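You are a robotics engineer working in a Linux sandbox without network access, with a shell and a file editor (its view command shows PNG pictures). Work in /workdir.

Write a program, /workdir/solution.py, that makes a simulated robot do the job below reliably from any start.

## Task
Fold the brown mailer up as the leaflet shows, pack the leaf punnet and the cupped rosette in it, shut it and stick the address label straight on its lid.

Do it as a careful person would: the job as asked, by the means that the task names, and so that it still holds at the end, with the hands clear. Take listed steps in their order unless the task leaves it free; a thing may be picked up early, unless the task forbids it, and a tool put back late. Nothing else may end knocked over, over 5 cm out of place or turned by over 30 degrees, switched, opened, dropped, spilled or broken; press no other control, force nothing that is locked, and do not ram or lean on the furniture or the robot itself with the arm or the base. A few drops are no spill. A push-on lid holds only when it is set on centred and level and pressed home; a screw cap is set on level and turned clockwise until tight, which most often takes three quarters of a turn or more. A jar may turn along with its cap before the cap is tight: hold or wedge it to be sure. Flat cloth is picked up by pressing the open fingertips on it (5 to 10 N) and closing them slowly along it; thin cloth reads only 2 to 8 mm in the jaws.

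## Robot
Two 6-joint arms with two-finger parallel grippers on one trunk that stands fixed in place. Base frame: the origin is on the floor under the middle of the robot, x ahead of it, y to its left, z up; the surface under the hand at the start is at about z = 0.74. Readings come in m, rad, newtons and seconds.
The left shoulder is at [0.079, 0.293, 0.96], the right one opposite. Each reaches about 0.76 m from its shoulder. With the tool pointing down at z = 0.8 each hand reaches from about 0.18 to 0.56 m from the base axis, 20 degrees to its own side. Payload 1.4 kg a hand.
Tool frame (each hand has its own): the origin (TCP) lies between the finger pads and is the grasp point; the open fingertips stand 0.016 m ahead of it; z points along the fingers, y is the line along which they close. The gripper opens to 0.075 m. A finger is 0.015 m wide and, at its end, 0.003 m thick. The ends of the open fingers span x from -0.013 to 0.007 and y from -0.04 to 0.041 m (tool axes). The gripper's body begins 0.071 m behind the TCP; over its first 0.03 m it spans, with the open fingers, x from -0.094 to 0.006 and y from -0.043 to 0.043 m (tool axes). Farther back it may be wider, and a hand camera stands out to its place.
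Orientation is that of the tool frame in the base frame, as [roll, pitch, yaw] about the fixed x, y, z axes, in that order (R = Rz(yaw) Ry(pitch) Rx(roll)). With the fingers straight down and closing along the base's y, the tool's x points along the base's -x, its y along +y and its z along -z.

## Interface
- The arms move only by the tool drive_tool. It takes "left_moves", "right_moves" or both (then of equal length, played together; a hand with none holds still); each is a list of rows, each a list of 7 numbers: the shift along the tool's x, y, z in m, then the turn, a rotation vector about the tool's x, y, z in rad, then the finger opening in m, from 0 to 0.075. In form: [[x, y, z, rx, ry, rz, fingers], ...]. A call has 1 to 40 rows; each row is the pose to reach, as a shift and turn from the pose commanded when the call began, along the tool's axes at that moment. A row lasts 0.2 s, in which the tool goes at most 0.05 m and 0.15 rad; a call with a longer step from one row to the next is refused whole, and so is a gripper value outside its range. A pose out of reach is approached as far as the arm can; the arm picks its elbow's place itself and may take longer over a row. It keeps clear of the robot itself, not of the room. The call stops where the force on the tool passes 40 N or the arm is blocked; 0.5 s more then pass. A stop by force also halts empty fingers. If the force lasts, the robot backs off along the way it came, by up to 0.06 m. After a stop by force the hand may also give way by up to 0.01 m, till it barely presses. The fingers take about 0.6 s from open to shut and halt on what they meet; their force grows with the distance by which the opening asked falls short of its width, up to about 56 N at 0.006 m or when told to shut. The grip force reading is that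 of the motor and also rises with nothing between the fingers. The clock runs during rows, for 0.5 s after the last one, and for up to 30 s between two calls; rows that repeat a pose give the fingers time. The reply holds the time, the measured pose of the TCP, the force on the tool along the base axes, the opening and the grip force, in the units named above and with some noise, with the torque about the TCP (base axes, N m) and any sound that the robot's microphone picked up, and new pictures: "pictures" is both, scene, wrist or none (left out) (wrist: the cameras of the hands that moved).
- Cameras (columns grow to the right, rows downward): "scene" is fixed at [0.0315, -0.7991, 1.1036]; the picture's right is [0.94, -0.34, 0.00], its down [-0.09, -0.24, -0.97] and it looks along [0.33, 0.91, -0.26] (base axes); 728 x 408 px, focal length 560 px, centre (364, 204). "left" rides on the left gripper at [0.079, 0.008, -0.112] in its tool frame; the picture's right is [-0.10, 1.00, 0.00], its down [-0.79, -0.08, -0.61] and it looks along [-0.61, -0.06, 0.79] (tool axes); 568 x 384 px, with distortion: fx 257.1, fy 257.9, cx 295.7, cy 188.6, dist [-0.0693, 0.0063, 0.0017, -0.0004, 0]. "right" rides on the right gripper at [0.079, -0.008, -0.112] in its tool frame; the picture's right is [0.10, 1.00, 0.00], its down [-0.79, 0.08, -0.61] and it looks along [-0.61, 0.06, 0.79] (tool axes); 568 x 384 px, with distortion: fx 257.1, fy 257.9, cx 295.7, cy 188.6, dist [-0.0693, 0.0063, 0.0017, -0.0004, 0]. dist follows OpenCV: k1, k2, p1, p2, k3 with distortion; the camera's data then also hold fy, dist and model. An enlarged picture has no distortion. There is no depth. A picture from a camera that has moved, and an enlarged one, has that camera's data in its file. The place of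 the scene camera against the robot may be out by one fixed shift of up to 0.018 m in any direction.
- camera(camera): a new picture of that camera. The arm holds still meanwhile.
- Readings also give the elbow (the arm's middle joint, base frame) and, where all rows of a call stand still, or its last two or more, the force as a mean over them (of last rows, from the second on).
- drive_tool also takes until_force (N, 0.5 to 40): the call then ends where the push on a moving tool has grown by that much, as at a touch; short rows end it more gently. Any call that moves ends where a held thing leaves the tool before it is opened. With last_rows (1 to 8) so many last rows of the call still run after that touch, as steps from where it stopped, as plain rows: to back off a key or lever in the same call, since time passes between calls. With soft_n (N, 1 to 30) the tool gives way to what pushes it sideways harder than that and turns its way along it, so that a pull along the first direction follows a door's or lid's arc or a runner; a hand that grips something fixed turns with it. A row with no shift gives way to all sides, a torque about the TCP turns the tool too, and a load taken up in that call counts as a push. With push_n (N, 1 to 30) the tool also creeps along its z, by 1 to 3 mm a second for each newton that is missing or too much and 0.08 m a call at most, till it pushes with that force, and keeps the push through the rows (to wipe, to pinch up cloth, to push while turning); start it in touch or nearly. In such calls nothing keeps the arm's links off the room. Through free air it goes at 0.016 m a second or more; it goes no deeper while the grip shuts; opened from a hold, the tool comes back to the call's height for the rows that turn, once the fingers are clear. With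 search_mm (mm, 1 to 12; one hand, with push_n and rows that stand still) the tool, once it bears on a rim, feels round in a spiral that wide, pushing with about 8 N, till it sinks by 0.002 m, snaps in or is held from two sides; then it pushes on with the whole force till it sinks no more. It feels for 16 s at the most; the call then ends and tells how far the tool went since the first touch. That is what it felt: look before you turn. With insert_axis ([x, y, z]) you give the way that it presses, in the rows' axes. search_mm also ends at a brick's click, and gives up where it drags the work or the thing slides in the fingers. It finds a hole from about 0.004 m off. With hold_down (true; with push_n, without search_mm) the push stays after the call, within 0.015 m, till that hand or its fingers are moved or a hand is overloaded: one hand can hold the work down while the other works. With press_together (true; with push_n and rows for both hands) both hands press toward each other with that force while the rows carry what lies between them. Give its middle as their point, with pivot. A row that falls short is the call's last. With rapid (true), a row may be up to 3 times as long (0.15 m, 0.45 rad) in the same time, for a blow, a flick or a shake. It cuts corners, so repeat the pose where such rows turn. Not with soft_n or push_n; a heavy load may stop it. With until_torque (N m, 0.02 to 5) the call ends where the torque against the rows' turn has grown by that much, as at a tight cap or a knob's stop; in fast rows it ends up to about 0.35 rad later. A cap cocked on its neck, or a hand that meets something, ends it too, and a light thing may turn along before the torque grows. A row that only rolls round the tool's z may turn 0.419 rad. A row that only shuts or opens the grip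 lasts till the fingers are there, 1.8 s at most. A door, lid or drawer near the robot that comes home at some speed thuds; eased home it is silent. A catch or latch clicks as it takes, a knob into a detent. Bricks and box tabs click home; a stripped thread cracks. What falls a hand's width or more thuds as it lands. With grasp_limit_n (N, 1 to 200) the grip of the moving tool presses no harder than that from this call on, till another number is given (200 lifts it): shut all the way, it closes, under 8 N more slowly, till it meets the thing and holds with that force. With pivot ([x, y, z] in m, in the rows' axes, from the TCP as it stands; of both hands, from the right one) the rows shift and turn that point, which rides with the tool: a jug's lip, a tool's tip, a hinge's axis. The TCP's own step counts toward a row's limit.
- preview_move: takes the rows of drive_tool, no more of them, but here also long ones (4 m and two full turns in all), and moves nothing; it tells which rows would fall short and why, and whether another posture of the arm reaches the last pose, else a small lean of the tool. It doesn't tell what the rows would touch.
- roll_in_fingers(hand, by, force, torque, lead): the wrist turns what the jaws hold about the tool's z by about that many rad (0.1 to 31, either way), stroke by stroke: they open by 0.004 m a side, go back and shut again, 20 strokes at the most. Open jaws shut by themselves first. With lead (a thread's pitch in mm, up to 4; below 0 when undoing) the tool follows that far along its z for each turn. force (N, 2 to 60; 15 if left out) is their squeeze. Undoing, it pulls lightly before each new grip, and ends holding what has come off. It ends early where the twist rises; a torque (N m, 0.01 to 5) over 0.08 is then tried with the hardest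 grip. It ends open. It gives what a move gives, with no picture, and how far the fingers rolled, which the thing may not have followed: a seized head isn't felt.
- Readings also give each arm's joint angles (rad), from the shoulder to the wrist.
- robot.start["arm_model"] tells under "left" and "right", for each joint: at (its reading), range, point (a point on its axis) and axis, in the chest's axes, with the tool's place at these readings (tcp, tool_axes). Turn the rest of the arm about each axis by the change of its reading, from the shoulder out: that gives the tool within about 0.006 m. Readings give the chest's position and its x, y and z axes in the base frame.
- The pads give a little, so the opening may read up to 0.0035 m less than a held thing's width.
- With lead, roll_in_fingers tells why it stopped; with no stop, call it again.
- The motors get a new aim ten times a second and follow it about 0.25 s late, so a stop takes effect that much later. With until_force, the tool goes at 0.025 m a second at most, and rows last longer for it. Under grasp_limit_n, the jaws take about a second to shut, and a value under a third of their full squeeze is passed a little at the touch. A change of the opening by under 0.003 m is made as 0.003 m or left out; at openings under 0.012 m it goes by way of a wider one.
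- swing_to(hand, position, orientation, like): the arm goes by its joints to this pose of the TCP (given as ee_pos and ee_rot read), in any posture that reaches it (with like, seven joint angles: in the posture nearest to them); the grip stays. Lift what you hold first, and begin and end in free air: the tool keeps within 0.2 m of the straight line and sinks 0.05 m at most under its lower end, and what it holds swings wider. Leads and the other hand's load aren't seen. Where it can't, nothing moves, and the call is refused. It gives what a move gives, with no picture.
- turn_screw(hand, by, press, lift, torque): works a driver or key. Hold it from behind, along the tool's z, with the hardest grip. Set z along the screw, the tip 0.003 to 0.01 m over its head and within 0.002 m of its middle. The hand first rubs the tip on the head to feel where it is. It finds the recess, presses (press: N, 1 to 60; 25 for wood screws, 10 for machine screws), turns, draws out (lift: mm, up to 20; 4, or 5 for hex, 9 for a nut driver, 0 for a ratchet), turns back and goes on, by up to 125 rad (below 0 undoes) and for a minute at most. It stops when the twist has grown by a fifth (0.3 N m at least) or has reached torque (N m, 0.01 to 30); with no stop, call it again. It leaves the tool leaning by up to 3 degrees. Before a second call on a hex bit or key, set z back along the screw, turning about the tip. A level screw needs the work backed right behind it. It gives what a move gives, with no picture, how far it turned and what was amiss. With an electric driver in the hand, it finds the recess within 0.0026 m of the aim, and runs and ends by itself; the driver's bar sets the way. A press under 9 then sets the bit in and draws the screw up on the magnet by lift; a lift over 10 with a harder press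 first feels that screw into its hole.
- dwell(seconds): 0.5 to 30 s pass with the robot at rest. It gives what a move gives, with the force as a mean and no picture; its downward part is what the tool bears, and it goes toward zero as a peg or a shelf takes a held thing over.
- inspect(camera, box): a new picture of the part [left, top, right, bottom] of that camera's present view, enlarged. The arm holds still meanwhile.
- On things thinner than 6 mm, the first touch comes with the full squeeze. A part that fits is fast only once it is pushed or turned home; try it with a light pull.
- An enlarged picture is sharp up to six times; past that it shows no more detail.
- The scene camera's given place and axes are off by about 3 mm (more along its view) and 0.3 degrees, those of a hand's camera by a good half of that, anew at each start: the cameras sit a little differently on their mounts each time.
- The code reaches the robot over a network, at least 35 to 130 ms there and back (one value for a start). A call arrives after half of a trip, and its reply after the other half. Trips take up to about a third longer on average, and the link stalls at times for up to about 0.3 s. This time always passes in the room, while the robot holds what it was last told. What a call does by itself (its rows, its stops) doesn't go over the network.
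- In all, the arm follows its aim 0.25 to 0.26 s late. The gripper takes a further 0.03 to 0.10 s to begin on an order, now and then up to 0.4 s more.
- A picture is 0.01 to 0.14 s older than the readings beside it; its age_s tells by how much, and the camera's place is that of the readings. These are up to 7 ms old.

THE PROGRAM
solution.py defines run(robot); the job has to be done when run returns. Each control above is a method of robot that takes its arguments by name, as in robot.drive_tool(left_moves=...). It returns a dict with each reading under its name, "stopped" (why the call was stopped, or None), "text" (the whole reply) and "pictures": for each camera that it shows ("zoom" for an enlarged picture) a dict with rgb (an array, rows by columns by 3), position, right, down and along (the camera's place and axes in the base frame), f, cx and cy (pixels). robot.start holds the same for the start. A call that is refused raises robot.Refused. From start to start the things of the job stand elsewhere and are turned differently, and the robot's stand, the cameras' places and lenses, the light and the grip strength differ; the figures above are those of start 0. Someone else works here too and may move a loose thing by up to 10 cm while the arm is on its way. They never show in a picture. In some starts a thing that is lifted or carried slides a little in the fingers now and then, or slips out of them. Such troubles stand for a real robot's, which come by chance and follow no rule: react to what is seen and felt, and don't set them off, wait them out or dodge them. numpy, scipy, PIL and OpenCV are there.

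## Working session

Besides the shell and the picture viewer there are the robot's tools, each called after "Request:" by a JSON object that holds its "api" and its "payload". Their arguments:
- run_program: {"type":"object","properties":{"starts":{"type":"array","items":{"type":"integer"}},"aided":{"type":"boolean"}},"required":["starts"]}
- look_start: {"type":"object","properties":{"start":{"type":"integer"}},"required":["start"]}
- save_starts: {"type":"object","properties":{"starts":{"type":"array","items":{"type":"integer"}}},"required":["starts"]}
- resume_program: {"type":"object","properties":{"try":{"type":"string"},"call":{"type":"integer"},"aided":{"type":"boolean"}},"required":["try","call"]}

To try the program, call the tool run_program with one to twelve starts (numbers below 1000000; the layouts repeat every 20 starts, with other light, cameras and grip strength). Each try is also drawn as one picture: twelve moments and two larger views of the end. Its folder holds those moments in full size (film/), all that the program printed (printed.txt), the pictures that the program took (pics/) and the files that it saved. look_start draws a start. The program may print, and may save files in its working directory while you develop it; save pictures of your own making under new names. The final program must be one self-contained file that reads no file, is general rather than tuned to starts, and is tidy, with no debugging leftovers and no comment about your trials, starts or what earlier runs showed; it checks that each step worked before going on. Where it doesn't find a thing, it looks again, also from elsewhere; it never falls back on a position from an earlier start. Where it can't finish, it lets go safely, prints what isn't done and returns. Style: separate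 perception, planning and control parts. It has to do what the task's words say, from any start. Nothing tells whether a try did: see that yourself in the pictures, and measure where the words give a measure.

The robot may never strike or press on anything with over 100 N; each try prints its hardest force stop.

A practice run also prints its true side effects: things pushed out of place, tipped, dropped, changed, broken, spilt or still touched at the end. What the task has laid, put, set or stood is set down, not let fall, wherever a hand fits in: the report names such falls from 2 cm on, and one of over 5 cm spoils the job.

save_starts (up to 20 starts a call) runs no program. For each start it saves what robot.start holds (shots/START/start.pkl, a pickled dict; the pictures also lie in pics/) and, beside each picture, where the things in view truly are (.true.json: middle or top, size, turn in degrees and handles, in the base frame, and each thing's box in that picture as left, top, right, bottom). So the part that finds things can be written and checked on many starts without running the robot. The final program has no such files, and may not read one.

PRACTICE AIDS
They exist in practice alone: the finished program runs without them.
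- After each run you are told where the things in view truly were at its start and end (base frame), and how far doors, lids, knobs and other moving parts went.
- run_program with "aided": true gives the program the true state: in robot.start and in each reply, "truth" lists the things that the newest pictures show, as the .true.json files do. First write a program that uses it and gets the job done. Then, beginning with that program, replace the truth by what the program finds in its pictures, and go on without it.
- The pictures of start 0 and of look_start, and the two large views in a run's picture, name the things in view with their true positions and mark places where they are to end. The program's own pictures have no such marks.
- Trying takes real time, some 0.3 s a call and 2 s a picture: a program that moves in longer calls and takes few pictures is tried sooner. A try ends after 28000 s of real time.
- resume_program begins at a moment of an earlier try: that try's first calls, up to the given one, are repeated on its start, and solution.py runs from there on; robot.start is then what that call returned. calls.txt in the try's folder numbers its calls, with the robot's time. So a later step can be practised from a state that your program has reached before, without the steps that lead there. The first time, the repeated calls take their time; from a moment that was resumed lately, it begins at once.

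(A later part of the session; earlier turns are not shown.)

```bash
cd /workdir; cat src/e_plan.py src/e_stroke.py src/b_scene.py src/b_box.py
```

```text
# ======================================================================
# Planning: free ways for the arms
# ======================================================================

class Room:
    """What one arm has to keep clear of."""

    def __init__(self, hand, boxes, other_arm, opening):
        self.hand, self.other_arm, self.opening = hand, other_arm, opening
        self.blocks = Blocks(boxes)

    def gaps(self, q):
        balls = arm_balls(self.hand, q, self.opening)
        return np.append(self.blocks.gaps(balls[:-5]), gap_between(balls, self.other_arm) - 0.03)

    def way(self, start, goal, room=0.015):
        """Joint angles from start to goal with free straight stretches between them."""
        near = [(q, np.minimum(self.gaps(q) - 0.002, room)) for q in (start, goal)]

        def free(q):
            need = np.minimum(*(least + 0.06 * np.abs(q - end).max() for end, least in near))
            return (self.gaps(q) >= np.minimum(need, room)).all()

        def joined(a, b):
            count = int(np.abs(b - a).max() / 0.035) + 1
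            return all(free(a + (b - a) * k / count) for k in sorted(range(1, count + 1), key=lambda k: -(k & -k)))

        if joined(start, goal):
            return [goal]
        random = np.random.default_rng(0)
        trees = [[(start, None)], [(goal, None)]]
        for attempt in range(4000):
            grown, other = trees[attempt % 2], trees[1 - attempt % 2]
            aim = start + (goal - start) * random.uniform() + random.normal(size=6) * (0.25 + attempt / 3000)
            aim = np.clip(aim, JOINT_LOW + 0.1, JOINT_HIGH - 0.1)
            parent = min(grown, key=lambda node: np.linalg.norm(node[0] - aim))
            q = parent[0] + (aim - parent[0]) * min(1, 0.4 / np.linalg.norm(aim - parent[0]))
            if joined(parent[0], q):
                grown.append((q, parent))
                meeting = min(other, key=lambda node: np.linalg.norm(node[0] - q))
                if joined(q, meeting[0]):
                    halves = [lineage(grown[-1]), lineage(meeting)][::1 - 2 * (attempt % 2)]
                    return straightened(halves[0][::-1] + halves[1], joined)
        raise Trouble(f"the {self.hand} arm finds no free way")


def lineage(node):
    return [] if node is None else [node[0]] + lineage(node[1])


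def straightened(way, joined):
    """The way without its start and without the corners that can be cut."""
    kept, at = [], 0
    while at < len(way) - 1:
        at = next(k for k in range(len(way) - 1, at, -1) if k == at + 1 or joined(way[at], way[k]))
        kept.append(way[at])
    return kept


# ======================================================================
# Planning: strokes of a hand on the mailer
# ======================================================================

def orientation_grid(leans=90, rolls=24, widest=66 * DEG):
    """Evenly spread orientations of a tool that points more or less down."""
    k = np.arange(leans)
    by, toward = np.arccos(1 - (1 - np.cos(widest)) * k / (leans - 1)), k * np.pi * (3 - np.sqrt(5))
    leaned = rot_z(toward) @ rot_y(by) @ rot_z(-toward)
    return (leaned[:, None] @ rot_z(np.arange(rolls) * 2 * np.pi / rolls) @ DOWN).reshape(-1, 3, 3)


ANY_WAY = orientation_grid()
TABLE = (shift([0.5, 0.0, TABLE_TOP - 0.1]), cuboid(2.0, 2.0, 0.2))


def shortage(have, want, scale):
    return (np.maximum(want - have, 0) / scale) ** 2


class Key:
    """A moment of a stroke: a point of the tool lies at a point of a panel and pushes.

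    Lengths are in mm and forces in N, along the axes of the flat blank; `ways` are the tool's allowed orientations
    in the level frame of the mailer.
    """

    def __init__(self, mailer, panel, point, push=(0, 0, 0), opening=0, ways=ANY_WAY, tool=(0, 0, 0), rows=1,
                 stop=False, rigid=False, wait=0, settle=False, insist=False):
        self.mailer, self.panel, self.rows, self.rigid = mailer, panel, rows, rigid
        self.stop, self.wait, self.settle, self.insist = stop or settle or insist or wait > 0, wait, settle, insist
        self.point, self.push = np.array(point) * MM, np.array(push, float)
        self.opening, self.tool = opening * MM, TIP + np.array(tool) * MM
        self.ways = rot_z(yaw_of(mailer.pose)) @ np.reshape(ways, (-1, 3, 3))
        self.reached, self.later_cost = False, 0

    def place(self):
        return apply(self.mailer.poses()[self.panel], self.point)

    def force(self):
        return self.mailer.poses()[self.panel][:3, :3] @ self.push

    def span(self):
        """The opening with which the hand is rated: what is held between the jaws is not in their way."""
        return max(self.opening, 0.022 * self.rigid)

    def poses(self):
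        return tip_pose(self.ways, self.place(), self.tool)

    def cost(self, judge):
        return np.zeros(1) if self.reached else judge.cost(self.poses(), self.span(), self.slabs()) + self.later_cost

    def slabs(self):
        """The panels as obstacles. Those being touched are thickened on their far side, so nothing goes through."""
        slabs = self.mailer.boxes()
        if self.opening == 0 and abs(self.point[2]) > CARD / 3:
            for name in family(self.panel):
                if name == self.panel or abs(self.mailer.angles[name]) < 20 * DEG and self.panel != "base":
                    slabs[name] = slabs[name][0] @ shift(-np.sign(self.point[2]) * BACKING / 2 * Z), PANELS[name].thick_slab
        return slabs

    def toward(self, other, t):
        """The moment a fraction t of the way to the other key."""
        between = copy.copy(other)
        between.mailer = self.mailer.toward(other.mailer, t)
        point = self.point if self.panel == other.panel else apply(inv(self.mailer.poses()[other.panel]), self.place())
        push = self.force() @ self.mailer.poses()[other.panel][:3, :3]
        between.point, between.push = point + t * (other.point - point), push + t * (other.push - push)
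        between.opening = self.opening + t * (other.opening - self.opening)
        between.tool = self.tool + t * (other.tool - self.tool)
        between.stop = other.stop and t == 1
        return between


class Judge:
    """Rates poses of one hand: 0 is comfortable and clear of everything, a few is tight, 100 or more will not do."""

    def __init__(self, arm, things, other_arm):
        self.arm, self.other_arm = arm, other_arm
        self.things = Blocks(TRUNK | things)

    def parts(self, poses, opening, slabs):
        """The costs of each pose by cause; `slabs` are the panels, which only the fingertips may come near."""
        q = inverse(self.arm.hand, poses)
        margin = joint_margin(q - self.arm.calibration.values[:6])
        costs = {"joints": shortage(margin, 0.3, 0.12) + 100 * (margin < 0.06),
                 "stretch": shortage(q[:, 2] - FOREARM_BEND, 1.1, 0.25)}
        live = np.flatnonzero(margin >= 0.06)
        if len(live) == 0:
            return costs
        balls = arm_balls(self.arm.hand, q[live], opening)
        tips = apply(poses[live], TIP + np.outer([-0.5, 0.5], Y) * opening)
        from_tips = np.linalg.norm(balls[:, :, None, :3] - tips[:, None], axis=3).min(2)
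        padded = balls + np.clip(0.16 * from_tips - 5 * MM, -5 * MM, 8 * MM)[..., None] * [0, 0, 0, 1]
        panels = Blocks({"table": TABLE} | slabs)
        found = dict(zip(panels.names, shortage(panels.gaps(padded[:, :-5]), 0, 3 * MM)))
        gaps = self.things.gaps(balls[:, :-5])
        found |= zip(self.things.names, shortage(gaps, 15 * MM, 6 * MM) + 100 * (gaps < 2 * MM))
        gap = gap_between(balls, self.other_arm)
        found["other arm"] = shortage(gap, 35 * MM, 10 * MM) + 100 * (gap < 10 * MM)
        for name, cost in found.items():
            costs[name] = np.zeros(len(poses))
            costs[name][live] = cost
        return costs

    def cost(self, poses, opening, slabs):
        return sum(self.parts(poses, opening, slabs).values()) + 0.5 * (1 + poses[:, 2, 2])


class Stroke:
    """The rows of a stroke through its keys, with the tool turned the best way at each."""

    def __init__(self, judge, keys, step=0.008):
        self.hand = judge.arm.hand
        chosen, self.cost = self._best_ways(judge, keys)
        self.corners = list(zip(chosen, keys))
        self.rows = self.corners[:1]
        for A, B, a, b in zip(chosen, chosen[1:], keys, keys[1:]):
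            way = 2 * np.linalg.norm(a.toward(b, 0.5).place() - a.place())
            turn = np.abs(inverse(self.hand, A) - inverse(self.hand, B)).max()
            count = max(b.rows, int(max(way / step, turn / 0.09) + 0.5))
            for t in np.arange(1, count + 1) / count:
                key = a.toward(b, t)
                self.rows.append((tip_pose(blend(A, B, t)[:3, :3], key.place(), key.tool), key))
        self.cost += 100 * (judge.arm.margin(np.array([T for T, _ in self.rows])).min() < 0.01)

    def _best_ways(self, judge, keys, kept=250):
        layers, total, before, best = [], None, None, None
        for key in keys:
            poses, cost = key.poses(), key.cost(judge)
            best = best if key.rigid and layers else np.argsort(cost)[:kept]
            q, cost, parents = inverse(self.hand, poses[best]), cost[best], None
            if total is not None:
                moves = total + 2 * ((q[:, None] - before) ** 2).sum(2) + 1e4 * key.rigid * (1 - np.eye(len(q), len(before)))
                parents, cost = moves.argmin(1), cost + moves.min(1)
            layers.append((poses[best], parents))
            total, before = cost, q
        at, chosen = total.argmin(), []
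        for poses, parents in layers[::-1]:
            chosen.insert(0, poses[at])
            at = None if parents is None else parents[at]
        return chosen, total.min()

    def samples(self, count=10):
        return [self.rows[int(k)] for k in np.linspace(0, len(self.rows) - 1, count)]

    def swept(self):
        """Balls that fill the room which the arm and the moving panels need."""
        arm = [arm_balls(self.hand, inverse(self.hand, T), key.opening) for T, key in self.samples()]
        points = np.array([borders(key.mailer)[0, ::6] for _, key in self.samples(16)])
        moving = points[np.linalg.norm(points - points[0], axis=2) > 0.03]
        return np.vstack([*arm, np.pad(moving, ((0, 0), (0, 1)), constant_values=-0.014)])

    def parts(self):
        """The rows from one stop to the next."""
        ends = [k + 1 for k, (_, key) in enumerate(self.rows[:-1]) if k and key.stop]
        return [self.rows[a:b] for a, b in zip([0] + ends, ends + [None])]


def swept(strokes):
    return np.vstack([stroke.swept() for stroke in strokes])


# ======================================================================
# Planning: where the mailer should lie for the next strokes, and how to drag it there
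# ======================================================================

SITES = level_pose(*grid(np.arange(0.29, 0.445, 0.0125), np.arange(-0.2, 0.201, 0.02), TABLE_TOP + CARD / 2,
                         np.arange(-115, -64, 5) * DEG))
UPRIGHT = orientation_grid(14, 12, 36 * DEG)


def crowding(mailer, moves, things, every=7):
    """The cost of the mailer's nearness to the things, after each of the moves. Brushing the leaflet does no harm."""
    gaps = things.gaps(moved_balls(moves, np.pad(borders(mailer)[0, ::every], ((0, 0), (0, 1)))))
    return sum(shortage(gap, 10 * MM, 12 * MM) if name == "leaflet" else shortage(gap, 14 * MM, 5 * MM) + 40 * (gap < MM)
               for name, gap in zip(things.names, gaps))


def total_cost(strokes, things):
    """The cost of strokes, and of the room that the mailer takes up meanwhile."""
    crowded = max(crowding(key.mailer, np.eye(4)[None], things, 2)[0] for stroke in strokes for _, key in stroke.corners)
    return sum(stroke.cost for stroke in strokes) + crowded


def rough_cost(strokes, moves, judges, every):
    """The cost of strokes after each of the moves, were the tool's turn against the mailer left as it is."""
    total = 0
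    for stroke in strokes:
        judge = judges[stroke.hand]
        costs = [judge.cost(moves @ T, key.span(), {}) + crowding(key.mailer, moves, judge.things) / 3 for T, key in stroke.corners[::every]]
        total += 2 * np.mean(costs, axis=0) + 0.5 * np.max(costs, axis=0)
    return total


def apart(sites, site):
    """How unlike some sites are to another: 1 for a shift of 25 mm, or a turn of 8 degrees."""
    return np.hypot(np.linalg.norm(sites[:, :2, 3] - site[:2, 3], axis=1) / 0.025, wrap(yaw_of(sites) - yaw_of(site)) / (8 * DEG))


def choose_site(mailer, plan, usual, judges):
    """The site at which the strokes that `plan` makes for a mailer are easiest, and what they cost there."""
    here, things = mailer.site(), judges["left"].things
    toll = 0.15 * apart(SITES, here) + (apart(SITES, usual) / 5) ** 2
    among, best, found = np.arange(len(SITES)), usual, {}
    for _ in range(3):
        strokes = plan(mailer.placed(best), without=EVERYTHING)
        for every, kept in ((4, 160), (1, 60)):
            guess = toll[among] + rough_cost(strokes, SITES[among] @ inv(best), judges, every)
            among = among[np.argsort(guess)[:kept]]
        for _ in range(4):
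            if len(among):
                k, site = among[0], SITES[among[0]]
                way = np.array([blend(here, site, t, np.zeros(3)) for t in np.linspace(0, 1, 9)])
                on_the_way = crowding(mailer, way @ inv(here), things)
                toll[k] += 2 * max(on_the_way.max() - max(on_the_way[0], 4), 0)
                found[k] = total_cost(plan(mailer.placed(site)), things)
                among = among[apart(SITES[among], site) > 1]
        k = min(found, key=lambda k: found[k] + toll[k])
        best, among = SITES[k], np.setdiff1d(np.flatnonzero(apart(SITES, SITES[k]) < 3.5), list(found))
    return best, found[k]


def drag_holds(mailer, goal, judges):
    """For each hand, a pose in the mailer's frame at which its fingertip can press and take the blank to the goal."""
    stages = [mailer.toward(mailer.placed(goal), t) for t in (0, 0.5, 1)]
    options = {}
    for hand in HANDS:
        spots = ([(45, 0)] + [(115, 0), (180, 0)] * int(mailer.degrees(hand + " outer") < 4)
                 + [(45, 80), (45, 160)] * int(mailer.degrees("back") < 4))
        holds = np.concatenate([tip_pose(UPRIGHT, np.array([SIDE[hand] * u, v, 1.5]) * MM) for u, v in spots])
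        cost = sum(judges[hand].cost(stage.pose @ holds, 0, stage.boxes())
                   + shortage(apply(stage.pose @ holds, TIP)[:, 0], 0.28, 0.01) for stage in stages)
        best = np.argsort(cost.reshape(len(spots), -1))[:, :3] + len(UPRIGHT) * np.arange(len(spots))[:, None]
        options[hand] = [(holds[k], cost[k], [arm_balls(hand, inverse(hand, stage.pose @ holds[k]), 0) for stage in stages])
                         for k in best.ravel()]

    def pair_cost(pair):
        (A, cost_a, balls_a), (B, cost_b, balls_b) = pair
        gap = min(map(gap_between, balls_a, balls_b))
        return cost_a + cost_b + shortage(gap, 0.04, 0.004) + shortage(np.linalg.norm(A[:3, 3] - B[:3, 3]), 0.22, 0.05)

    pair = min(itertools.product(*options.values()), key=pair_cost)
    if pair_cost(pair) > 100:
        raise Trouble("the hands cannot both reach the blank to drag it")
    return {hand: option[0] for hand, option in zip(HANDS, pair)}


# ======================================================================
# The things round the mailer
# ======================================================================

BOARD_TOP, FEEDER_TOP, LEAFLET_LEAN = 0.752, 0.815, 30 * DEG
LABEL_SIZE = np.array([62, 72]) * MM
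SHAPES = {
    "leaflet": (pose(rot_x(-LEAFLET_LEAN), np.zeros(3)) @ shift([0, 0.05, 0.16]), cuboid(0.44, 0.1, 0.32)),
    "feeder": (shift([0, 0.047, -0.038]), cuboid(0.12, 0.118, 0.075)),
    "label": (np.eye(4), cuboid(*LABEL_SIZE, 0.002)),
    "board": (shift([0, 0, -0.006]), cuboid(0.13, 0.22, 0.012)),
    "punnet": (shift([0, 0, 0.0085]), cuboid(0.085, 0.052, 0.017)),
    "rosette": (shift([0, 0, 0.0115]), cuboid(0.048, 0.048, 0.023))}
EVERYTHING = [*SHAPES, "far side"]
UNEXPLORED = {"table top": (shift([0.5, 0, TABLE_TOP]), cuboid(2, 2, 0.17)),
              "far side": (level_pose(0.53, 0, TABLE_TOP, -np.pi / 2) @ SHAPES["leaflet"][0], cuboid(2, 0.1, 0.32))}


class Scene:
    """Where the mailer and the other things are, as far as is known."""

    def __init__(self):
        self.mailer = Mailer(level_pose(0.32, 0, TABLE_TOP + CARD / 2, -np.pi / 2))
        self.places = {}
        self.unexplored = set(UNEXPLORED)

    def things(self, without=()):
        """The obstacles besides the mailer, and where there may be some that have not been seen yet."""
        places = self.places | ({"feeder": self.places["label"]} if "label" in self.places else {})
        found = {name: (T @ SHAPES[name][0], SHAPES[name][1]) for name, T in places.items()}
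        found |= {name: UNEXPLORED[name] for name in self.unexplored}
        return {name: block for name, block in found.items() if name not in without}

    def level_at(self, T):
        """The height of what lies under a pose: the board or the table."""
        on_board = "board" not in self.places or (np.abs((inv(self.places["board"]) @ T)[:2, 3]) < [0.07, 0.115]).all()
        return BOARD_TOP if on_board else TABLE_TOP


# ======================================================================
# The mailer: panels on creases. Its frame has u to the right, v toward the lid and w up.
# ======================================================================

BACKING = 0.03
RIDGE, WALL_WIDTH = 0.08, 0.0098


class Panel:
    """A panel of the blank: its outline when flat, and the crease on which it folds up (given in mm)."""

    def __init__(self, parent, crease, outward, outline):
        self.parent = parent
        self.outward = np.array([*outward, 0.0])
        self.axis = np.cross(self.outward, Z)
        self.crease = self.outward * crease * MM
        self.outline = np.c_[np.array(outline) * MM, np.zeros(len(outline))]
        self.slab, self.thick_slab = Slab(self.outline, CARD), Slab(self.outline, CARD + BACKING)

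    def fold(self, angle):
        R = from_rotvec(self.axis * angle)
        return pose(R, self.crease - R @ self.crease)


def mirrored(half):
    return [*half, *((-u, v) for u, v in half[::-1])]


PANELS = {
    "base": Panel(None, 0, (0, 1), mirrored([(83.3, -49), (83.3, 49)])),
    "front": Panel("base", 49, (0, -1), mirrored([(80, -49), (80, -112.9), (11.5, -112.9), (8, -104)])),
    "back": Panel("base", 49, (0, 1), mirrored([(80, 49), (80, 112.9), (72.3, 112.9), (72.3, 111.6)])),
    "lid": Panel("back", 111.6, (0, 1), mirrored([(72.2, 111.6), (72.2, 206.4)])),
    "tuck": Panel("lid", 206.4, (0, 1), mirrored([(67.6, 206.4), (67.6, 245), (66.2, 251), (61.4, 258.6),
                                                  (54, 263.7), (48, 265)]))}
SIDE = {"left": -1, "right": 1}
for side_name, side_sign in SIDE.items():
    for part, holder, place, corners in (
            ("outer", "base", 83.3, [(83.3, -50.6), (147.6, -50.6), (147.6, 50.6), (83.3, 50.6)]),
            ("top", side_name + " outer", 146.3, [(146.3, -46.5), (153.1, -46.5), (153.1, 46.5), (146.3, 46.5)]),
            ("inner", side_name + " top", 153.1, [(153.1, -46.5), (214.6, -43.7), (214.6, 43.7), (153.1, 46.5)]),
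            ("front ear", "front", 80, [(80, -53.3), (80, -110.2), (100.3, -109.3), (125.1, -94.6), (125.1, -56.9),
                                        (121.3, -53.3)]),
            ("back ear", "back", 80, [(80, 53.3), (121.3, 53.3), (125.1, 56.9), (125.1, 94.6), (100.3, 109.3),
                                      (80, 110.2)]),
            ("wing", "lid", 72.2, [(72.2, 116.4), (81, 117.1), (90.6, 120.7), (106, 131.8), (126.3, 155.8),
                                   (126.3, 182.1), (72.2, 201.4)])):
        PANELS[f"{side_name} {part}"] = Panel(holder, place, (side_sign, 0), [(side_sign * u, v) for u, v in corners])
CREASES = list(PANELS)[1:]


def family(name):
    """A panel and all that hang on it."""
    return [name, *(member for child, panel in PANELS.items() if panel.parent == name for member in family(child))]


def side_parts(side):
    return family(side + " outer")


class Mailer:
    """Where the mailer is, and how far each crease is folded."""

    def __init__(self, T, angles=None):
        self.pose = T
        self.angles = {name: 0.0 for name in PANELS} | (angles or {})

    def folded(self, **degrees):
        return Mailer(self.pose, self.angles | {name: angle * DEG for name, angle in degrees.items()})

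    def placed(self, T):
        return Mailer(T, self.angles)

    def site(self):
        """Its pose without any tilt."""
        return level_pose(*self.pose[:2, 3], TABLE_TOP + CARD / 2, yaw_of(self.pose))

    def degrees(self, name):
        return self.angles[name] / DEG

    def toward(self, other, t):
        angles = {name: a + t * (other.angles[name] - a) for name, a in self.angles.items()}
        return Mailer(blend(self.pose, other.pose, t, np.zeros(3)), angles)

    def poses(self):
        """For each panel, what takes its points from the flat blank to the base frame."""
        poses = {None: self.pose}
        for name, panel in PANELS.items():
            poses[name] = poses[panel.parent] @ panel.fold(self.angles[name])
        return poses

    def boxes(self):
        poses = self.poses()
        return {name: (poses[name], panel.slab) for name, panel in PANELS.items()}
```

```bash
cd /workdir; cat src/g_folds.py src/i_lid.py
```

```text
# ======================================================================
# Planning: the folds. Each is a list of keys for the hand on the given side of the mailer.
# ======================================================================

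SETTING_TIME, EAR_LEAST = 12, 85
WALLS = ("back", "front")


class Spring:
    """How far to fold a crease so that it stays at some angle: it keeps a share of what is beyond its elastic range."""

    ELASTIC, FARTHEST = 9, 160

    def __init__(self):
        self.shares, self.folds = [0.67], {}

    def top_for(self, name, rest):
        top, rested = self.folds.get(name, (self.ELASTIC, 0))
        return min(top + (rest - rested) / np.median(self.shares), self.FARTHEST)

    def note(self, name, top, rest):
        if 0.5 < rest / (top - self.ELASTIC) < 0.85:
            self.folds[name] = top, rest
            self.shares.append(rest / (top - self.ELASTIC))


def grasp_ways(mailer, panel, into, spread):
    """Orientations with the pads on a panel's faces, pointing about along `into` in the flat blank's axes."""
    tilt = rot_z(-yaw_of(mailer.pose)) @ mailer.poses()[panel][:3, :3]
    z = unit(into)
    ways = tilt @ rot_z(np.arange(-spread, spread + 1, 6) * DEG) @ np.column_stack([np.cross(Z, z), Z, z])
    return np.concatenate([ways, ways @ rot_z(np.pi)])


ASTRIDE = (rot_x(np.arange(-24, 49, 3) * DEG)[:, None] @ rot_y(np.array([-6, 0, 6]) * DEG)
           @ rot_z(np.pi / 2) @ DOWN).reshape(-1, 3, 3)


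BOTH_TIPS = (rot_z(np.arange(0, 360, 15) * DEG)[:, None] @ rot_y(np.arange(-45, 46, 9) * DEG) @ DOWN).reshape(-1, 3, 3)


def edge_way(side, trace, lean, bow):
    """The pads stand along the heading `trace` and lean across it; given for the right hand."""
    R = rot_z(trace * DEG) @ rot_x(lean * DEG) @ DOWN @ rot_y(-bow * DEG)
    return np.diag([SIDE[side], 1, 1]) @ R @ np.diag([1, SIDE[side], 1])


def hold_down(mailer, panel, u, v, opening):
    """Press a panel on the table with both fingertips."""
    def key(w, push=0, **options):
        return Key(mailer, panel, (u, v, w), (0, 0, -push), opening, BOTH_TIPS, **options)

    return [key(55), key(1.5, rows=10, rigid=True), key(1.5, 24, rows=4, rigid=True), key(1.5, 24, rigid=True)]


def scoop_back(mailer, side):
    """Raise the back of the flat blank: a pad pushes on the edge of the wing, lifts it by friction and slips under."""
    s = SIDE[side]
    inward = heading(252 * DEG) * [s, 1, 1]

    def key(angle, way, pinch, lift, deep, rows, above=0, stop=True, **options):
        return Key(mailer.folded(back=angle), side + " wing", [92 * s, 194.5, above - 1.2] + deep * inward,
                   pinch * inward + lift * Z, 75, edge_way(side, *way), (-5.2, -s * 37.5, 0), rows, stop, **options)

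    first = (182, 10, 0)
    keys = [key(0, first, 0, 0, -8, 1, 25), key(0, first, 0, 0, -8, 4, 5, settle=True), key(0, first, 0, -2, -8, 4),
            key(0, first, 6, -1, 0, 6, stop=False), key(0, first, 6, -1, 0, 2), key(8, first, 6, 1, 0, 7),
            key(8, (180, 12, 30), 6, 1, 0, 8), key(8, (148, 22, 30), 5, 1, 0, 8), key(16, (148, 22, 30), 3.5, 1.5, 0, 4),
            key(30, (148, 22, 30), 3, 1.5, 3, 6), key(50, (155, 22, 30), 2, 1, 10, 7),
            key(70, (160, 22, 30), 0.5, 1.2, 20, 8, wait=SETTING_TIME), key(50, (155, 22, 30), 0, 0, 10, 6, stop=False),
            key(24, (150, 22, 30), 0, 0, 0, 6, stop=False)]
    away = key(24, (150, 22, 30), 0, 0, -10, 6, 35)
    away.point[0] += s * 70 * MM
    return keys + [away]


def rocked(mailer):
    """The blank with its raised back pressed flat, so that its front stands off the table."""
    angle = min(mailer.angles["back"] - 3 * DEG, 28 * DEG)
    return Mailer(mailer.pose @ PANELS["back"].fold(-angle), mailer.angles | {"back": angle})


def rock(mailer, side):
    """Rock the blank: one fingertip presses just behind the back crease, and the base comes up against the other."""
    s, blank, behind = SIDE[side], rocked(mailer), 14
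    angle = blank.angles["back"]
    ahead = np.sqrt(77.5 ** 2 - (behind * np.sin(angle)) ** 2) - behind * np.cos(angle)
    way = edge_way(side, 180, np.arctan2(ahead * np.sin(angle), behind + ahead * np.cos(angle)) / DEG, 42)

    def key(w, push=0, **options):
        return Key(blank, "back", (45 * s, 49 + behind, w), (0, 0, -push), 75, way, (4, -s * 38.7, 0), **options)

    return [key(47), key(1.5, rows=10), key(1.5, 24, rows=4), key(1.5, 24)]


def sweep_front(mailer, side):
    """Fold the front wall of the rocked blank by its edge."""
    s, blank, start = SIDE[side], rocked(mailer), mailer.angles["front"] / DEG

    def key(angle, pinch, lift, opening, rows, point=(45, -112.9, -1.5), way=(180, -12, 20), up=22, **options):
        return Key(blank.folded(front=angle), "front", np.multiply(point, (s, 1, 1)), (0, pinch, lift), opening,
                   edge_way(side, *way), (0, s * opening / 2, -up), rows, **options)

    top = partial(key, 100, 0, 3.5, 24, way=(180, -5, 25), up=18)
    return [key(start, 0, 0, 50, 1, (45, -140, 23)), key(start, 0, 0, 50, 5, (45, -124, -8), settle=True),
            key(start, 3, 1, 50, 5), key(start, 3, 2, 50, 2, stop=True), key(max(start, 30), 2.5, 3.5, 50, 6, stop=True),
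            key(70, 0, 3.5, 36, 6), top(5), top(1, stop=True), key(70, 0, 1, 36, 5), key(30, 0, 0, 50, 6),
            key(30, 0, 0, 50, 6, (55, -165, 19))]


def push_back(mailer, side, top):
    """Fold the raised back wall to `top` and hold it there.

    At first the fingers' straight edge pushes on the lid's corner, as the wing would give way; then their tips move
    down to the wall itself.
    """
    s, start, lid = SIDE[side], mailer.degrees("back"), mailer.degrees("lid")
    ways = [rot_x(-lean * DEG) @ rot_y(s * bow * DEG) @ rot_z(np.pi / 2 + s * skew * DEG) @ DOWN
            for lean in range(-10, 31, 5) for bow in range(20, 41, 5) for skew in range(-20, 21, 10)]

    def corner(angle, u, v, deep, push=0, **options):
        bent = mailer.folded(back=angle, lid=max(lid, 9 * (push > 0)))
        return Key(bent, "lid", (s * u, v, 0), (-0.4 * s * push, -0.4 * push, push), 0, ways, (5, 0, -deep), **options)

    def behind(angle, u, v, w, push=0, **options):
        return Key(mailer.folded(back=angle), "back", (s * u, v, w), (0, 0, push), **options)

    if start < 70:
        deep = min(20, 2.3 * start)
        keys = [corner(start, 95, 220, -25), corner(start, 92, 214, deep, settle=True), corner(start, 79, 207, deep, stop=True),
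                *(corner(angle, 79, 203, 26, 1.5, rows=5, stop=True) for angle in (35, 50, 65, 80) if start + 8 < angle <= top)]
    else:
        keys = [behind(start, 130, 166, -30), behind(start, 80, 166, -14)]
    if top < 90:
        keys[-1].wait = SETTING_TIME
        return keys + [corner(28, 82, 207, 20), corner(28, 95, 220, 20), corner(28, 100, 220, -30)]
    stages = [(95, 76, 170, -4, 1.5), (112, 66, 135, -4, 2), (130, 55, 102, -3, 3)]
    return [*keys, *(behind(*stage, stop=True) for stage in stages), behind(top, 55, 98, -3, 4),
            behind(top, 55, 98, -3, 4, rows=2, wait=SETTING_TIME), *(behind(*stage[:4], stage[4] / 2) for stage in stages[::-1]),
            behind(84, 95, 160, -22), behind(84, 150, 160, -28)]


def take_front(mailer, side):
    """Pinch the front wall, which stands it upright."""
    s, angle = SIDE[side], min(mailer.angles["front"], np.pi / 2)
    v = -49 - (64 * np.cos(angle) + 33 / np.tan(angle)) / 2
    ways = grasp_ways(mailer.folded(front=90), "front", Y, 48)
    ways = ways[ways[:, 0, 2] * s < -0.45]
    taken = Mailer(mailer.pose @ shift([0, (v + 49) * MM, 0]), mailer.angles).folded(front=90)
    u, opening = (38, 36) if mailer.angles[side + " outer"] > 1 else (48, 56)
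    return [Key(mailer, "base", (s * (u + 20), v, 83), opening=opening, ways=ways),
            Key(mailer, "base", (s * u, v, 33), opening=opening, ways=ways, rigid=True, rows=8),
            Key(taken, "base", (s * u, -49, 33), ways=ways, rigid=True, rows=8)]


def fold_ear(mailer, side, wall, top):
    """Push an ear far round with one finger while the other backs its wall, so that it springs back square."""
    name, s, t = f"{side} {wall} ear", SIDE[side], 1 if wall == "back" else -1
    start = mailer.angles[name] / DEG
    ways = np.array([rot_z(s * t * skew * DEG) @ rot_y(s * by * DEG) @ rot_z((1 - s * t) * np.pi / 2) @ DOWN
                     for skew in range(-6, 31, 6) for by in range(6, 55, 3)])

    def key(angle, radius, height, opening, w=-2, push=0, **options):
        return Key(mailer.folded(**{name: angle}), name, (s * (80 + radius), t * (49 + height), w), (0, 0, push),
                   opening, ways, (0, -s * opening / 2, 0), **options)

    sweep = [key(*stage, push=2) for stage in ((0, 37, 14, 38), (28, 39, 19, 38), (50, 38, 24, 38), (75, 35, 27, 39),
                                               (100, 31, 29, 36)) if stage[0] > start - 1]
    gap = 2 + 24 * np.sin(top * DEG)
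    return [key(start, 62, 50, 38, -14), key(start, 37, 14, 38, -10), *sweep,
            key(125, 26, 29, 26, push=2, rows=3, stop=True), key(top, 24, 28, gap, push=2, rows=5),
            key(top, 24, 28, gap, push=2, rows=2, wait=SETTING_TIME), key(125, 26, 27, 26, push=1, rows=5),
            key(100, 28, 25, 34, -3), key(90, 30, 25, 38, -14), key(90, 30, 55, 38, -45)]


def side_key(mailer, side, angles, radius, v, w, push=0, drag=0, opening=0, **options):
    """A fingertip lies behind the inner wall; of open jaws it is the inner one."""
    s = SIDE[side]
    if opening:
        options |= {"ways": ASTRIDE, "tool": (0, s * opening / 2, 0)}
    folded = mailer.folded(**dict(zip(side_parts(side), angles)))
    return Key(folded, side + " inner", (s * (153.1 + radius), v, w), (s * drag, 0, push), opening, **options)


def roll_side(mailer, side):
    """Sweep the raised side flap up, roll it in over the ears and bring the jaws round it; or go on from where it is."""
    key, start = partial(side_key, mailer, side), [mailer.degrees(name) for name in side_parts(side)]
    closing = [key((91, 72, 55), 45, -6, -3, 2, 1, 60, stop=True), key((90, 75, 80), 45, -5, -3, 2, 0.5, 36, rows=5, stop=True),
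               key((90, 85, 88), 44, -5, -1.5, opening=18, rows=5, stop=True)]
    if sum(start) > 235:
        return [key(start, -20, -5, -14, opening=36), key(start, 40, -5, -14, opening=36), closing[-1]]
    if sum(start) > 100:
        return [key(start, 20, -8, -30, opening=66), key(start, 24, -8, -3, opening=66, settle=True), key(start, 24, -8, -1.5, 2, 1, 66, rows=3),
                key((91, start[1], start[2]), 30, -8, -1.5, 3, 2, 66, rows=8, stop=True), *closing]
    return [key((7, 0, 0), 78, -34, -11), key((7, 0, 0), 50, -34, -9, stop=True),
            key((35, 0, 0), 47, -20, -10, 1.5), key((60, 0, 0), 42, -12, -4, 1.5), key((91, 0, 0), 38, -8, -3, 2),
            key((91, 20, 0), 38, -8, -3, 3, opening=1), key((91, 30, 0), 39, -8, -3, 3, opening=66, rows=12, stop=True),
            key((91, 55, 10), 42, -8, -3, 3, 1, 66), key((91, 70, 25), 45, -8, -3, 3, 1, 66, stop=True), *closing]


def ear_works(mailer, side):
    """The strokes for those ears of a side that are not in yet."""
    return [fold_ear(mailer, side, wall, 148) for wall in WALLS if mailer.degrees(f"{side} {wall} ear") < EAR_LEAST]


def roll_works(mailer, side):
    ears = [f"{side} {wall} ear" for wall in WALLS]
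    return [roll_side(mailer.folded(**{ear: max(mailer.degrees(ear), 90) for ear in ears}), side)]


def press_ridge(mailer, side, force):
    """Leave the side wall and press its ridge home."""
    s = SIDE[side]

    def key(v, w, opening, push=0, **options):
        return Key(mailer, "base", (s * 80, v, w), (0, 0, -push), opening, ASTRIDE, **options)

    return [key(-5, 20, 30), key(-12, 80, 30, rows=6), key(-12, 80, 0, rows=4), key(-10, 65, 0, rows=4),
            key(-10, 65, 0, force, rows=4), key(-10, 65, 0, force, rows=3, stop=True), key(-10, 66, 0, rows=2),
            key(-25, 100, 0)]


# ======================================================================
# Planning: the lid
# ======================================================================

LID_TILT = 60


def take_lid(mailer, side):
    """Pinch the upper corner of the lid, to steady it for the far wing, and then tilt it for the other hand."""
    s, start = SIDE[side], mailer.angles["lid"] / DEG

    def key(angle, u=48, v=197, down=0, opening=0, **options):
        folded = mailer.folded(lid=angle)
        ways = grasp_ways(folded, "lid", (-s * 0.56, -0.83, 0), 18)
        return Key(folded, "lid", (s * u, v, 0), -down * folded.poses()["lid"][2, :3], opening,
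                   ways[s * ways[:, 0, 0] > 0], **({"rigid": True} | options))

    return [key(start, 90, 266, opening=34, rigid=False), key(start, opening=34, rows=8, settle=True),
            key(start, rows=4), key(start, down=9, rows=4, stop=True), key((start + LID_TILT) / 2), key(LID_TILT)]


def fold_wing(mailer, side, top):
    """Push a wing far round with one finger, the other backing the lid."""
    name, s = side + " wing", SIDE[side]
    start = mailer.angles[name] / DEG
    ways = np.array([rot_z(s * skew * DEG) @ rot_y(s * by * DEG) @ rot_z((1 - s) * np.pi / 2) @ DOWN
                     for skew in range(-6, 31, 6) for by in range(40, 71, 5)])

    def key(angle, radius, height, opening, w=-2, push=0, **options):
        return Key(mailer.folded(**{name: angle}), name, (s * (72.2 + radius), 111.6 + height, w), (0, 0, push),
                   opening, ways, (0, -s * opening / 2, 0), **options)

    sweep = [key(22, 44, 43, 46, push=3.5, rows=5), key(44, 45, 44, 46, push=3, rows=5, stop=True),
             key(64, 45, 46, 46, push=2.5, rows=4, stop=True), key(84, 41, 50, 44, push=2.5, rows=4), key(102, 35, 54, 39, push=2)]
    sweep = [step for step in sweep if step.mailer.angles[name] > start * DEG]
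    gap = 2 + 28 * np.sin(top * DEG)
    return [key(start, 75, 55, 46, -16), key(start, 43, 42, 46, -12, settle=True), *sweep,
            key(125, 30, 55, 29, push=2, rows=3, stop=True), key(top, 28, 55, gap, push=2, rows=5),
            key(top, 28, 55, gap, push=2, rows=2, wait=SETTING_TIME), key(125, 30, 55, 29, push=1, rows=5),
            key(100, 32, 55, 38, -3), key(90, 34, 55, 42, -14), key(90, 34, 65, 42, -65)]


def jaws_along_v(side, tilt):
    """Orientations whose jaws close in the mailer's v-w plane, the far finger higher by the tilt."""
    return rot_x(tilt) @ rot_y(SIDE[side] * np.arange(20, 39, 6) * DEG) @ rot_z((1 + SIDE[side]) * np.pi / 2) @ DOWN


def lower_lid(mailer, side):
    """Take the tilted lid over and push it on till its flap lies on the front wall."""
    s, start, flat = SIDE[side], mailer.angles["lid"] / DEG, jaws_along_v(side, 0)

    def key(angle, u, v, w, down=0, **options):
        folded = mailer.folded(lid=angle)
        return Key(folded, "lid", (s * u, v, w), -down * folded.poses()["lid"][2, :3], **options)

    return [key(start, 35, 180, -40), key(start, 22, 173, -9, settle=True), key(start + 2, 20, 173, -1.5, 2, rows=3, stop=True),
            key(74, 20, 173, -1.5, 3, stop=True),
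            key(87, 20, 173, -1.5, 4, ways=flat), key(87, 20, 173, -1.5, 4, ways=flat, rows=2, wait=4)]


def astride_tuck(mailer, side, lid, tuck, down=0, push=0, over_lid=0, over_tuck=0, **options):
    """One finger lies on or over the lid, and the other on or over its flap."""
    s, folded = SIDE[side], mailer.folded(lid=lid, tuck=tuck)
    poses = folded.placed(np.eye(4)).poses()
    points = {"lid": np.array([20 * s, 173, -1.5 - over_lid]), "tuck": np.array([20 * s, 245 if push else 241, -1.5 - over_tuck])}
    across = apply(poses["lid"], points["lid"] * MM) - apply(poses["tuck"], points["tuck"] * MM)
    opening = np.linalg.norm(across) / MM
    panel, finger = ("tuck", s) if push else ("lid", -s)
    return Key(folded, panel, points[panel], push * (Z - 0.3 * Y) - down * poses[panel][2, :3], opening,
               jaws_along_v(side, np.arctan2(across[2], across[1])), (0, finger * opening / 2, 0), **options)


def bend_tuck(mailer, side):
    """With one finger holding the lid down, the other bends the flap down round the front wall."""
    key = partial(astride_tuck, mailer, side)
    raised = key(87, 0, 4, over_tuck=12, rows=10, stop=True)
    shut = Key(raised.mailer, "lid", raised.point / MM, raised.push, 1, jaws_along_v(side, -12 * DEG), rows=4)
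    return [shut, raised, key(87, 0, 20, rows=4, stop=True), key(87, 12, 26, rows=4), key(87, 34, 24, rows=6, stop=True),
            key(87, 10, 3, over_tuck=8, rows=6), key(65, 15, over_lid=10, over_tuck=5), key(50, 15, over_lid=25, over_tuck=15)]


def back_box(mailer, side):
    """Set a finger behind the back wall, in line with the other hand's."""
    u = -20 * SIDE[side]
    return [Key(mailer, "back", (u, 135, -35)), Key(mailer, "back", (u, 101, -12), settle=True),
            Key(mailer, "back", (u, 101, -4), rows=3, stop=True)]


def tuck_in(mailer, side):
    """Push the end of the bent flap toward the lid's hinge, and dip into the box before it like a shoehorn."""
    s, start = SIDE[side], (mailer.degrees("lid"), mailer.degrees("tuck"))

    def key(lid, tuck, tilt, push=0, dip=0, clear=0, **options):
        folded = mailer.folded(lid=lid, tuck=tuck)
        force = push * rot_x(-dip * DEG)[:, 1] @ folded.placed(np.eye(4)).poses()["tuck"][:3, :3]
        return Key(folded, "tuck", (20 * s, 265, -1.5), force, 0, jaws_along_v(side, tilt * DEG),
                   (0, -s * (4.5 + clear), -14), **options)

    sweep = [key(60, 32, -8, 6, 20, rows=5, stop=True), key(55, 55, -6, 6.5, 17, rows=5, insist=True),
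             key(46, 80, 0, 3.5, 14, rows=5, stop=True), key(39, 102, 10, 2.6, 12, rows=5, stop=True)]
    return [key(*start, -8, clear=30), key(*start, -8, clear=6, settle=True), key(*start, -8, 1.5, 20, rows=3),
            *(step for step in sweep if step.mailer.degrees("tuck") > start[1] + 5),
            key(36, 121, 16, 2.1, 10, rows=6, insist=True), key(53, 122, 18)]


def press_lid(mailer, side, force):
    """Press the lid down, at first only till its flap is well inside the box."""
    start = mailer.degrees("lid")

    def key(lid, w, push=0, **options):
        folded = mailer.folded(lid=lid, tuck=max(170 - lid, 90))
        down = -push * folded.poses()["lid"][2, :3]
        return Key(folded, "lid", (32 * SIDE[side], 182, w), (down + push * Z) / 2, **options)

    half = [key(64, -1.5, 3.5, rows=7, stop=True)] * int(start < 64)
    return [key(start, -28), key(start, -6), *half, key(max(start, 80), -1.5, 4, rows=6), key(90, -1.5, force / 2, rows=4, stop=True),
            key(90, -1.5, force, rows=4, wait=SETTING_TIME), key(90, -2, rows=4), key(90, -40)]
```

```bash
cd /workdir; cat dev/full.py dev/r1.py; cat dev/sm.sh; cat dev/build.py; cat dev/ed.py
```

```text
import traceback,time as _time
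USE_TRUTH=True; STOP_AFTER=None; DEV={'O':np.eye(4)}
TN={'label':'address label','board':'small brown potting board','punnet':'leaf punnet','rosette':'cupped rosette'}
def lean_pic(p):
    p=copy.copy(p); p.depth=p.depth.astype(np.float16); return p
def truly(robot,M):
    O=DEV['O']; t=true_mailer(robot.seen,M.placed(inv(O)@M.pose)); return t.placed(O@t.pose)
def differ(M,t,names):
    d=untwist(inv(t.pose)@M.pose); k={v:SHORT[n] for n,v in LONG.items()}
    a={k[n]:(M.angles[n]-t.angles[n])/DEG for n in names}
    bad=np.linalg.norm(d[:2])>.004 or abs(d[5])>2*DEG or any(abs(x)>(7 if n[1:] not in('t','i') else 14) for n,x in a.items())
    return bad,'%.1f %.1f %.1f %.1f° '%(*d[:3]*1000,d[5]/DEG)+' '.join(f'{n}{x:+.0f}' for n,x in a.items() if abs(x)>2.5)
_best=best_fit
def best_fit(*a): DEV['tracker']=t=_best(*a); DEV['targs']=a; return t
def complete(rig,hand,M,names,most=2):
    r=rig.robot; tried=set()
    for n in names:
        for cam in (hand,'scene'):
            if most and n not in [LONG.get(k) for k in r.seen] and 'truth' in r.start:
                c=rig.camera(cam); at=c.project(apply(M.poses()[n],np.r_[CENTRE[n],0]*MM))
                if 0<at[0]<c.width and 0<at[1]<c.height:
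                    at=np.clip(at,[50,34],[c.width-50,c.height-34]); r.inspect(camera=cam,box=[int(x) for x in (*(at-[50,34]),*(at+[50,34]))]); most-=1
def shown(M,r):
    seen={SHORT[n] for n in r.seen if n in SHORT}; return re.sub(r'(\w+)=',lambda m:m[1]+('=' if m[1] in seen else '?'),show(M))
_track=Eye.track
def track(s,hand,spreads,*a,**k):
    r=s.rig.robot; r.seen={}; err=None; DEV['tracker']=None
    try: _track(s,hand,spreads,*a,**k)
    except Trouble as e: err=e
    tr=DEV['tracker']
    if tr is None: raise err
    complete(s.rig,hand,tr.mailer,tr.loose)
    t=truly(r,tr.mailer) if r.seen else None
    bad,txt=differ(tr.mailer,t,[LONG[n] for n in r.seen if n in LONG]) if t else (False,'')
    say(f"  #{r.calls} track {hand[0]}{len(tr.maps)} s={tr.support():.2f}",shown(t,r) if t else show(tr.mailer),'|',txt,'BAD'*int(bad),err or '')
    pics,*rest=DEV['targs']; keep(f'tr_{r.calls:04d}',([lean_pic(p) for p in pics],*rest,t,list(r.seen)))
    if t and USE_TRUTH and (bad or err): s.scene.mailer=t
    elif err: raise err
Eye.track=track
_search=Look.search
def search(s,pictures,frame,reach,turn):
    T,rating=_search(s,pictures,frame,reach,turn); r=DEV['robot']; n=next(k for k,v in LOOKS.items() if v is s); t=r.truth.get(TN.get(n.replace('loose ','')))
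    e=' err %.1f %.1f %.1f°'%(*(T[:2,3]-apply(DEV['O'],t['centre'])[:2])*1000,wrap(yaw_of(T)-t['yaw']*DEG)/DEG) if t else ''
    say(f'  #{r.calls} look {n} {reach[0]:.2f} r={rating:.2f} (%.0f %.0f %.0f)'%(*T[:2,3]*1000,yaw_of(T)/DEG)+e)
    keep(f'lk_{r.calls:04d}',(n,[lean_pic(p) for p in pictures],frame,reach,turn,t,DEV['O'])); return T,rating
Look.search=search
_psc=Eye.place_scene_camera
def psc(s):
    r=s.rig.robot; _psc(s); M=s.scene.mailer
    if r.seen:
        DEV['O']=np.eye(4); DEV['O']=M.site()@inv(truly(r,M).site()); say(f'  #{r.calls} blank',show(M),'offset',(M.pose[:2,3]-apply(inv(DEV['O']),M.pose[:3,3])[:2])*1000,'%.1f°'%(yaw_of(DEV['O'])/DEG),len(s.sightings),len(s.blanks))
Eye.place_scene_camera=psc
_follow=Hands.follow
def follow(s,stroke,*a,**k):
    if k.get('parts',slice(None)).start is None: say(f'  #{s.rig.robot.calls} {stroke.hand} stroke on {stroke.rows[-1][1].panel} cost %.1f'%stroke.cost,why(s,stroke) if stroke.cost>12 else '')
    _follow(s,stroke,*a,**k)
def why(s,S):
    J=s.judge(S.hand); worst={}
    for T,k in S.rows[::2]:
        for n,c in J.parts(T[None],k.span(),k.slabs()).items(): worst[n]=max(worst.get(n,0),c[0])
    return {n:round(float(c)) for n,c in worst.items() if c>2}
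Hands.follow=follow
_site=Job.site_for
def site_for(s,*a):
    T,c=_site(s,*a); say('  site (%.0f %.0f %.0f) %.1f'%(*T[:2,3]*1000,yaw_of(T)/DEG,c)); return T,c
Job.site_for=site_for
def save(job,name):
    rig=copy.copy(job.rig); rig.lenses={n:copy.copy(l) for n,l in rig.lenses.items()}
    for l in rig.lenses.values(): l.rgb=l.depth=None
    r=job.rig.robot; keep(f'ck_{r.calls:04d}',(r.calls,(rig,job.scene,job.spring,job.holds,DEV['O'],DEV['stage'],{k:v for k,v in job.__dict__.items() if k not in('rig','scene','spring','holds','hands','eye')}))); say(f'#{r.calls} {name} t={job.rig.reply["time"]:.0f}')
def stepped(name):
    f=getattr(Job,name)
    def g(s,*a):
        save(s,name+' '+' '.join(x for x in a if isinstance(x,str)))
        try: return f(s,*a)
        except Trouble as e: say('  TROUBLE',e); raise
    setattr(Job,name,g)
for _n in 'scoop lift_back sweep set_back set_ear roll put_in set_wing bend_flap tuck_flap stick_label fold_sides pack'.split(): stepped(_n)
_note=Spring.note
def note(s,name,top,rest): say('  spring %s top %.0f rest %.1f share %.3f'%(name,top,rest,rest/(top-9))); _note(s,name,top,rest)
Spring.note=note
def begin(robot):
    if 'CHECKPOINT' in globals():
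        robot,rig,scene,spring,holds,DEV['O'],stage,*more=restore(robot)
        for l in rig.lenses.values(): l.depth=np.full((l.height,l.width),9,np.float32)
        job=object.__new__(Job); job.rig,job.scene,job.spring,job.holds=rig,scene,spring,holds; job.hands=Hands(rig,scene); job.eye=Eye(job.hands); job.latched=set(); job.__dict__.update(*more)
    else: robot=Spy(robot); job=Job(robot); stage=None
    DEV['robot']=robot; DEV['stage']=stage; return job
def go_on(job):
    stages=job.stages(); names=list(stages); t0=_time.time()
    try:
        for n in names[names.index(DEV['stage']) if DEV['stage'] else 0:]:
            DEV['stage']=n; stages[n]()
            if n==STOP_AFTER: break
        print('done',DEV['stage'])
    except Exception as e:
        print('FAILED in',DEV['stage'],repr(e)); say(traceback.format_exc()[-900:] if not isinstance(e,Trouble) else '')
    save(job,'end real %.0f'%(_time.time()-t0))
def run(robot): go_on(begin(robot))
WATCH=False
def follow2(s,stroke,approach=True,braced=False,parts=slice(None)):
    if not WATCH: return follow(s,stroke,approach,braced,parts)
    r=s.rig.robot; P=stroke.parts(); idx=list(range(len(P)))[parts]
    for j in idx:
        (follow if j==0 else _follow)(s,stroke,approach and j==idx[0],braced,slice(j or None,j+1)); k=P[j][-1][1]; a=s.rig[stroke.hand]
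        r.seen={}; complete(s.rig,stroke.hand,k.mailer,[k.panel if k.panel!='base' else 'front']); r.camera(camera='scene') if WATCH>1 or not r.seen else 0; t=truly(r,k.mailer)
        f3=lambda v:'%.0f,%.0f,%.0f'%tuple(v*1000); say('     #%d'%r.calls,f3(apply(inv(t.poses()[k.panel])@a.tool(),k.tool)),'/',f3(k.point),'lag',f3(a.lag()@t.pose[:3,:3]),'w%.0f'%(a.width*1000),shown(t,r))
Hands.follow=follow2

_flat=Job.flatten
def flat(s,side):
    a=s.mailer.pose[:3,3]; c=s.rig.robot.calls
    try: _flat(s,side)
    finally: say('  flat w%.1f moved %.1f calls %d'%(s.rig[side].width*1000,(s.mailer.pose[:3,3]-a)@s.mailer.pose[:3,0]*1000,s.rig.robot.calls-c))
Job.flatten=flat
_bring=Job.bring
def bring(s,hand,site,*a):
    say('  #%d bring %s (%.0f %.0f %.0f)'%(s.rig.robot.calls,hand,*site[:2,3]*1000,yaw_of(site)/DEG)); _bring(s,hand,site,*a)
Job.bring=bring
USE_TRUTH=False
#!/bin/bash
# sm.sh run from-pattern [maxlines]
sed -n "/$2/,\$p" /workdir/runs/$1/dev.txt | grep -v '^     #' | grep -vE 'spring|left the tool|^  site|stroke on .* cost [0-9]\.[0-9] $|^$' | sed 's/ t=[0-9]*$//; s/^  //; s/ track / /; s/out of reach, approached as far as the arm can: row [0-9]*//' | sed -E "s/ (r|l)(fe|be|i|t)[+-]([0-9]|1[0-5])\b//g; s/ BAD//; s/stopped in row.*passed its limit/FORCE/; s/\(the readings.*//" | cut -c1-${4:-150} | head -${3:-40}
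import sys,glob,base64
src=''.join(open(f).read() for f in sorted(glob.glob('/workdir/src/*.py')))+open('/workdir/dev/spy.py').read()
open('/workdir/dev/lib.py','w').write(src)
for a in sys.argv[1:]:
    src+=('\nCHECKPOINT=%r\n'%base64.b64encode(open(a,'rb').read()) if a.endswith('.pkz') else open(a).read())
if sys.argv[1:]: open('/workdir/solution.py','w').write(src); compile(src,'s','exec')
def sub(f,a,b,n=1):
    f=f if '/' in f else '/workdir/src/'+f
    s=open(f).read(); assert a in s,(f,a); open(f,'w').write(s.replace(a,b,n))
```

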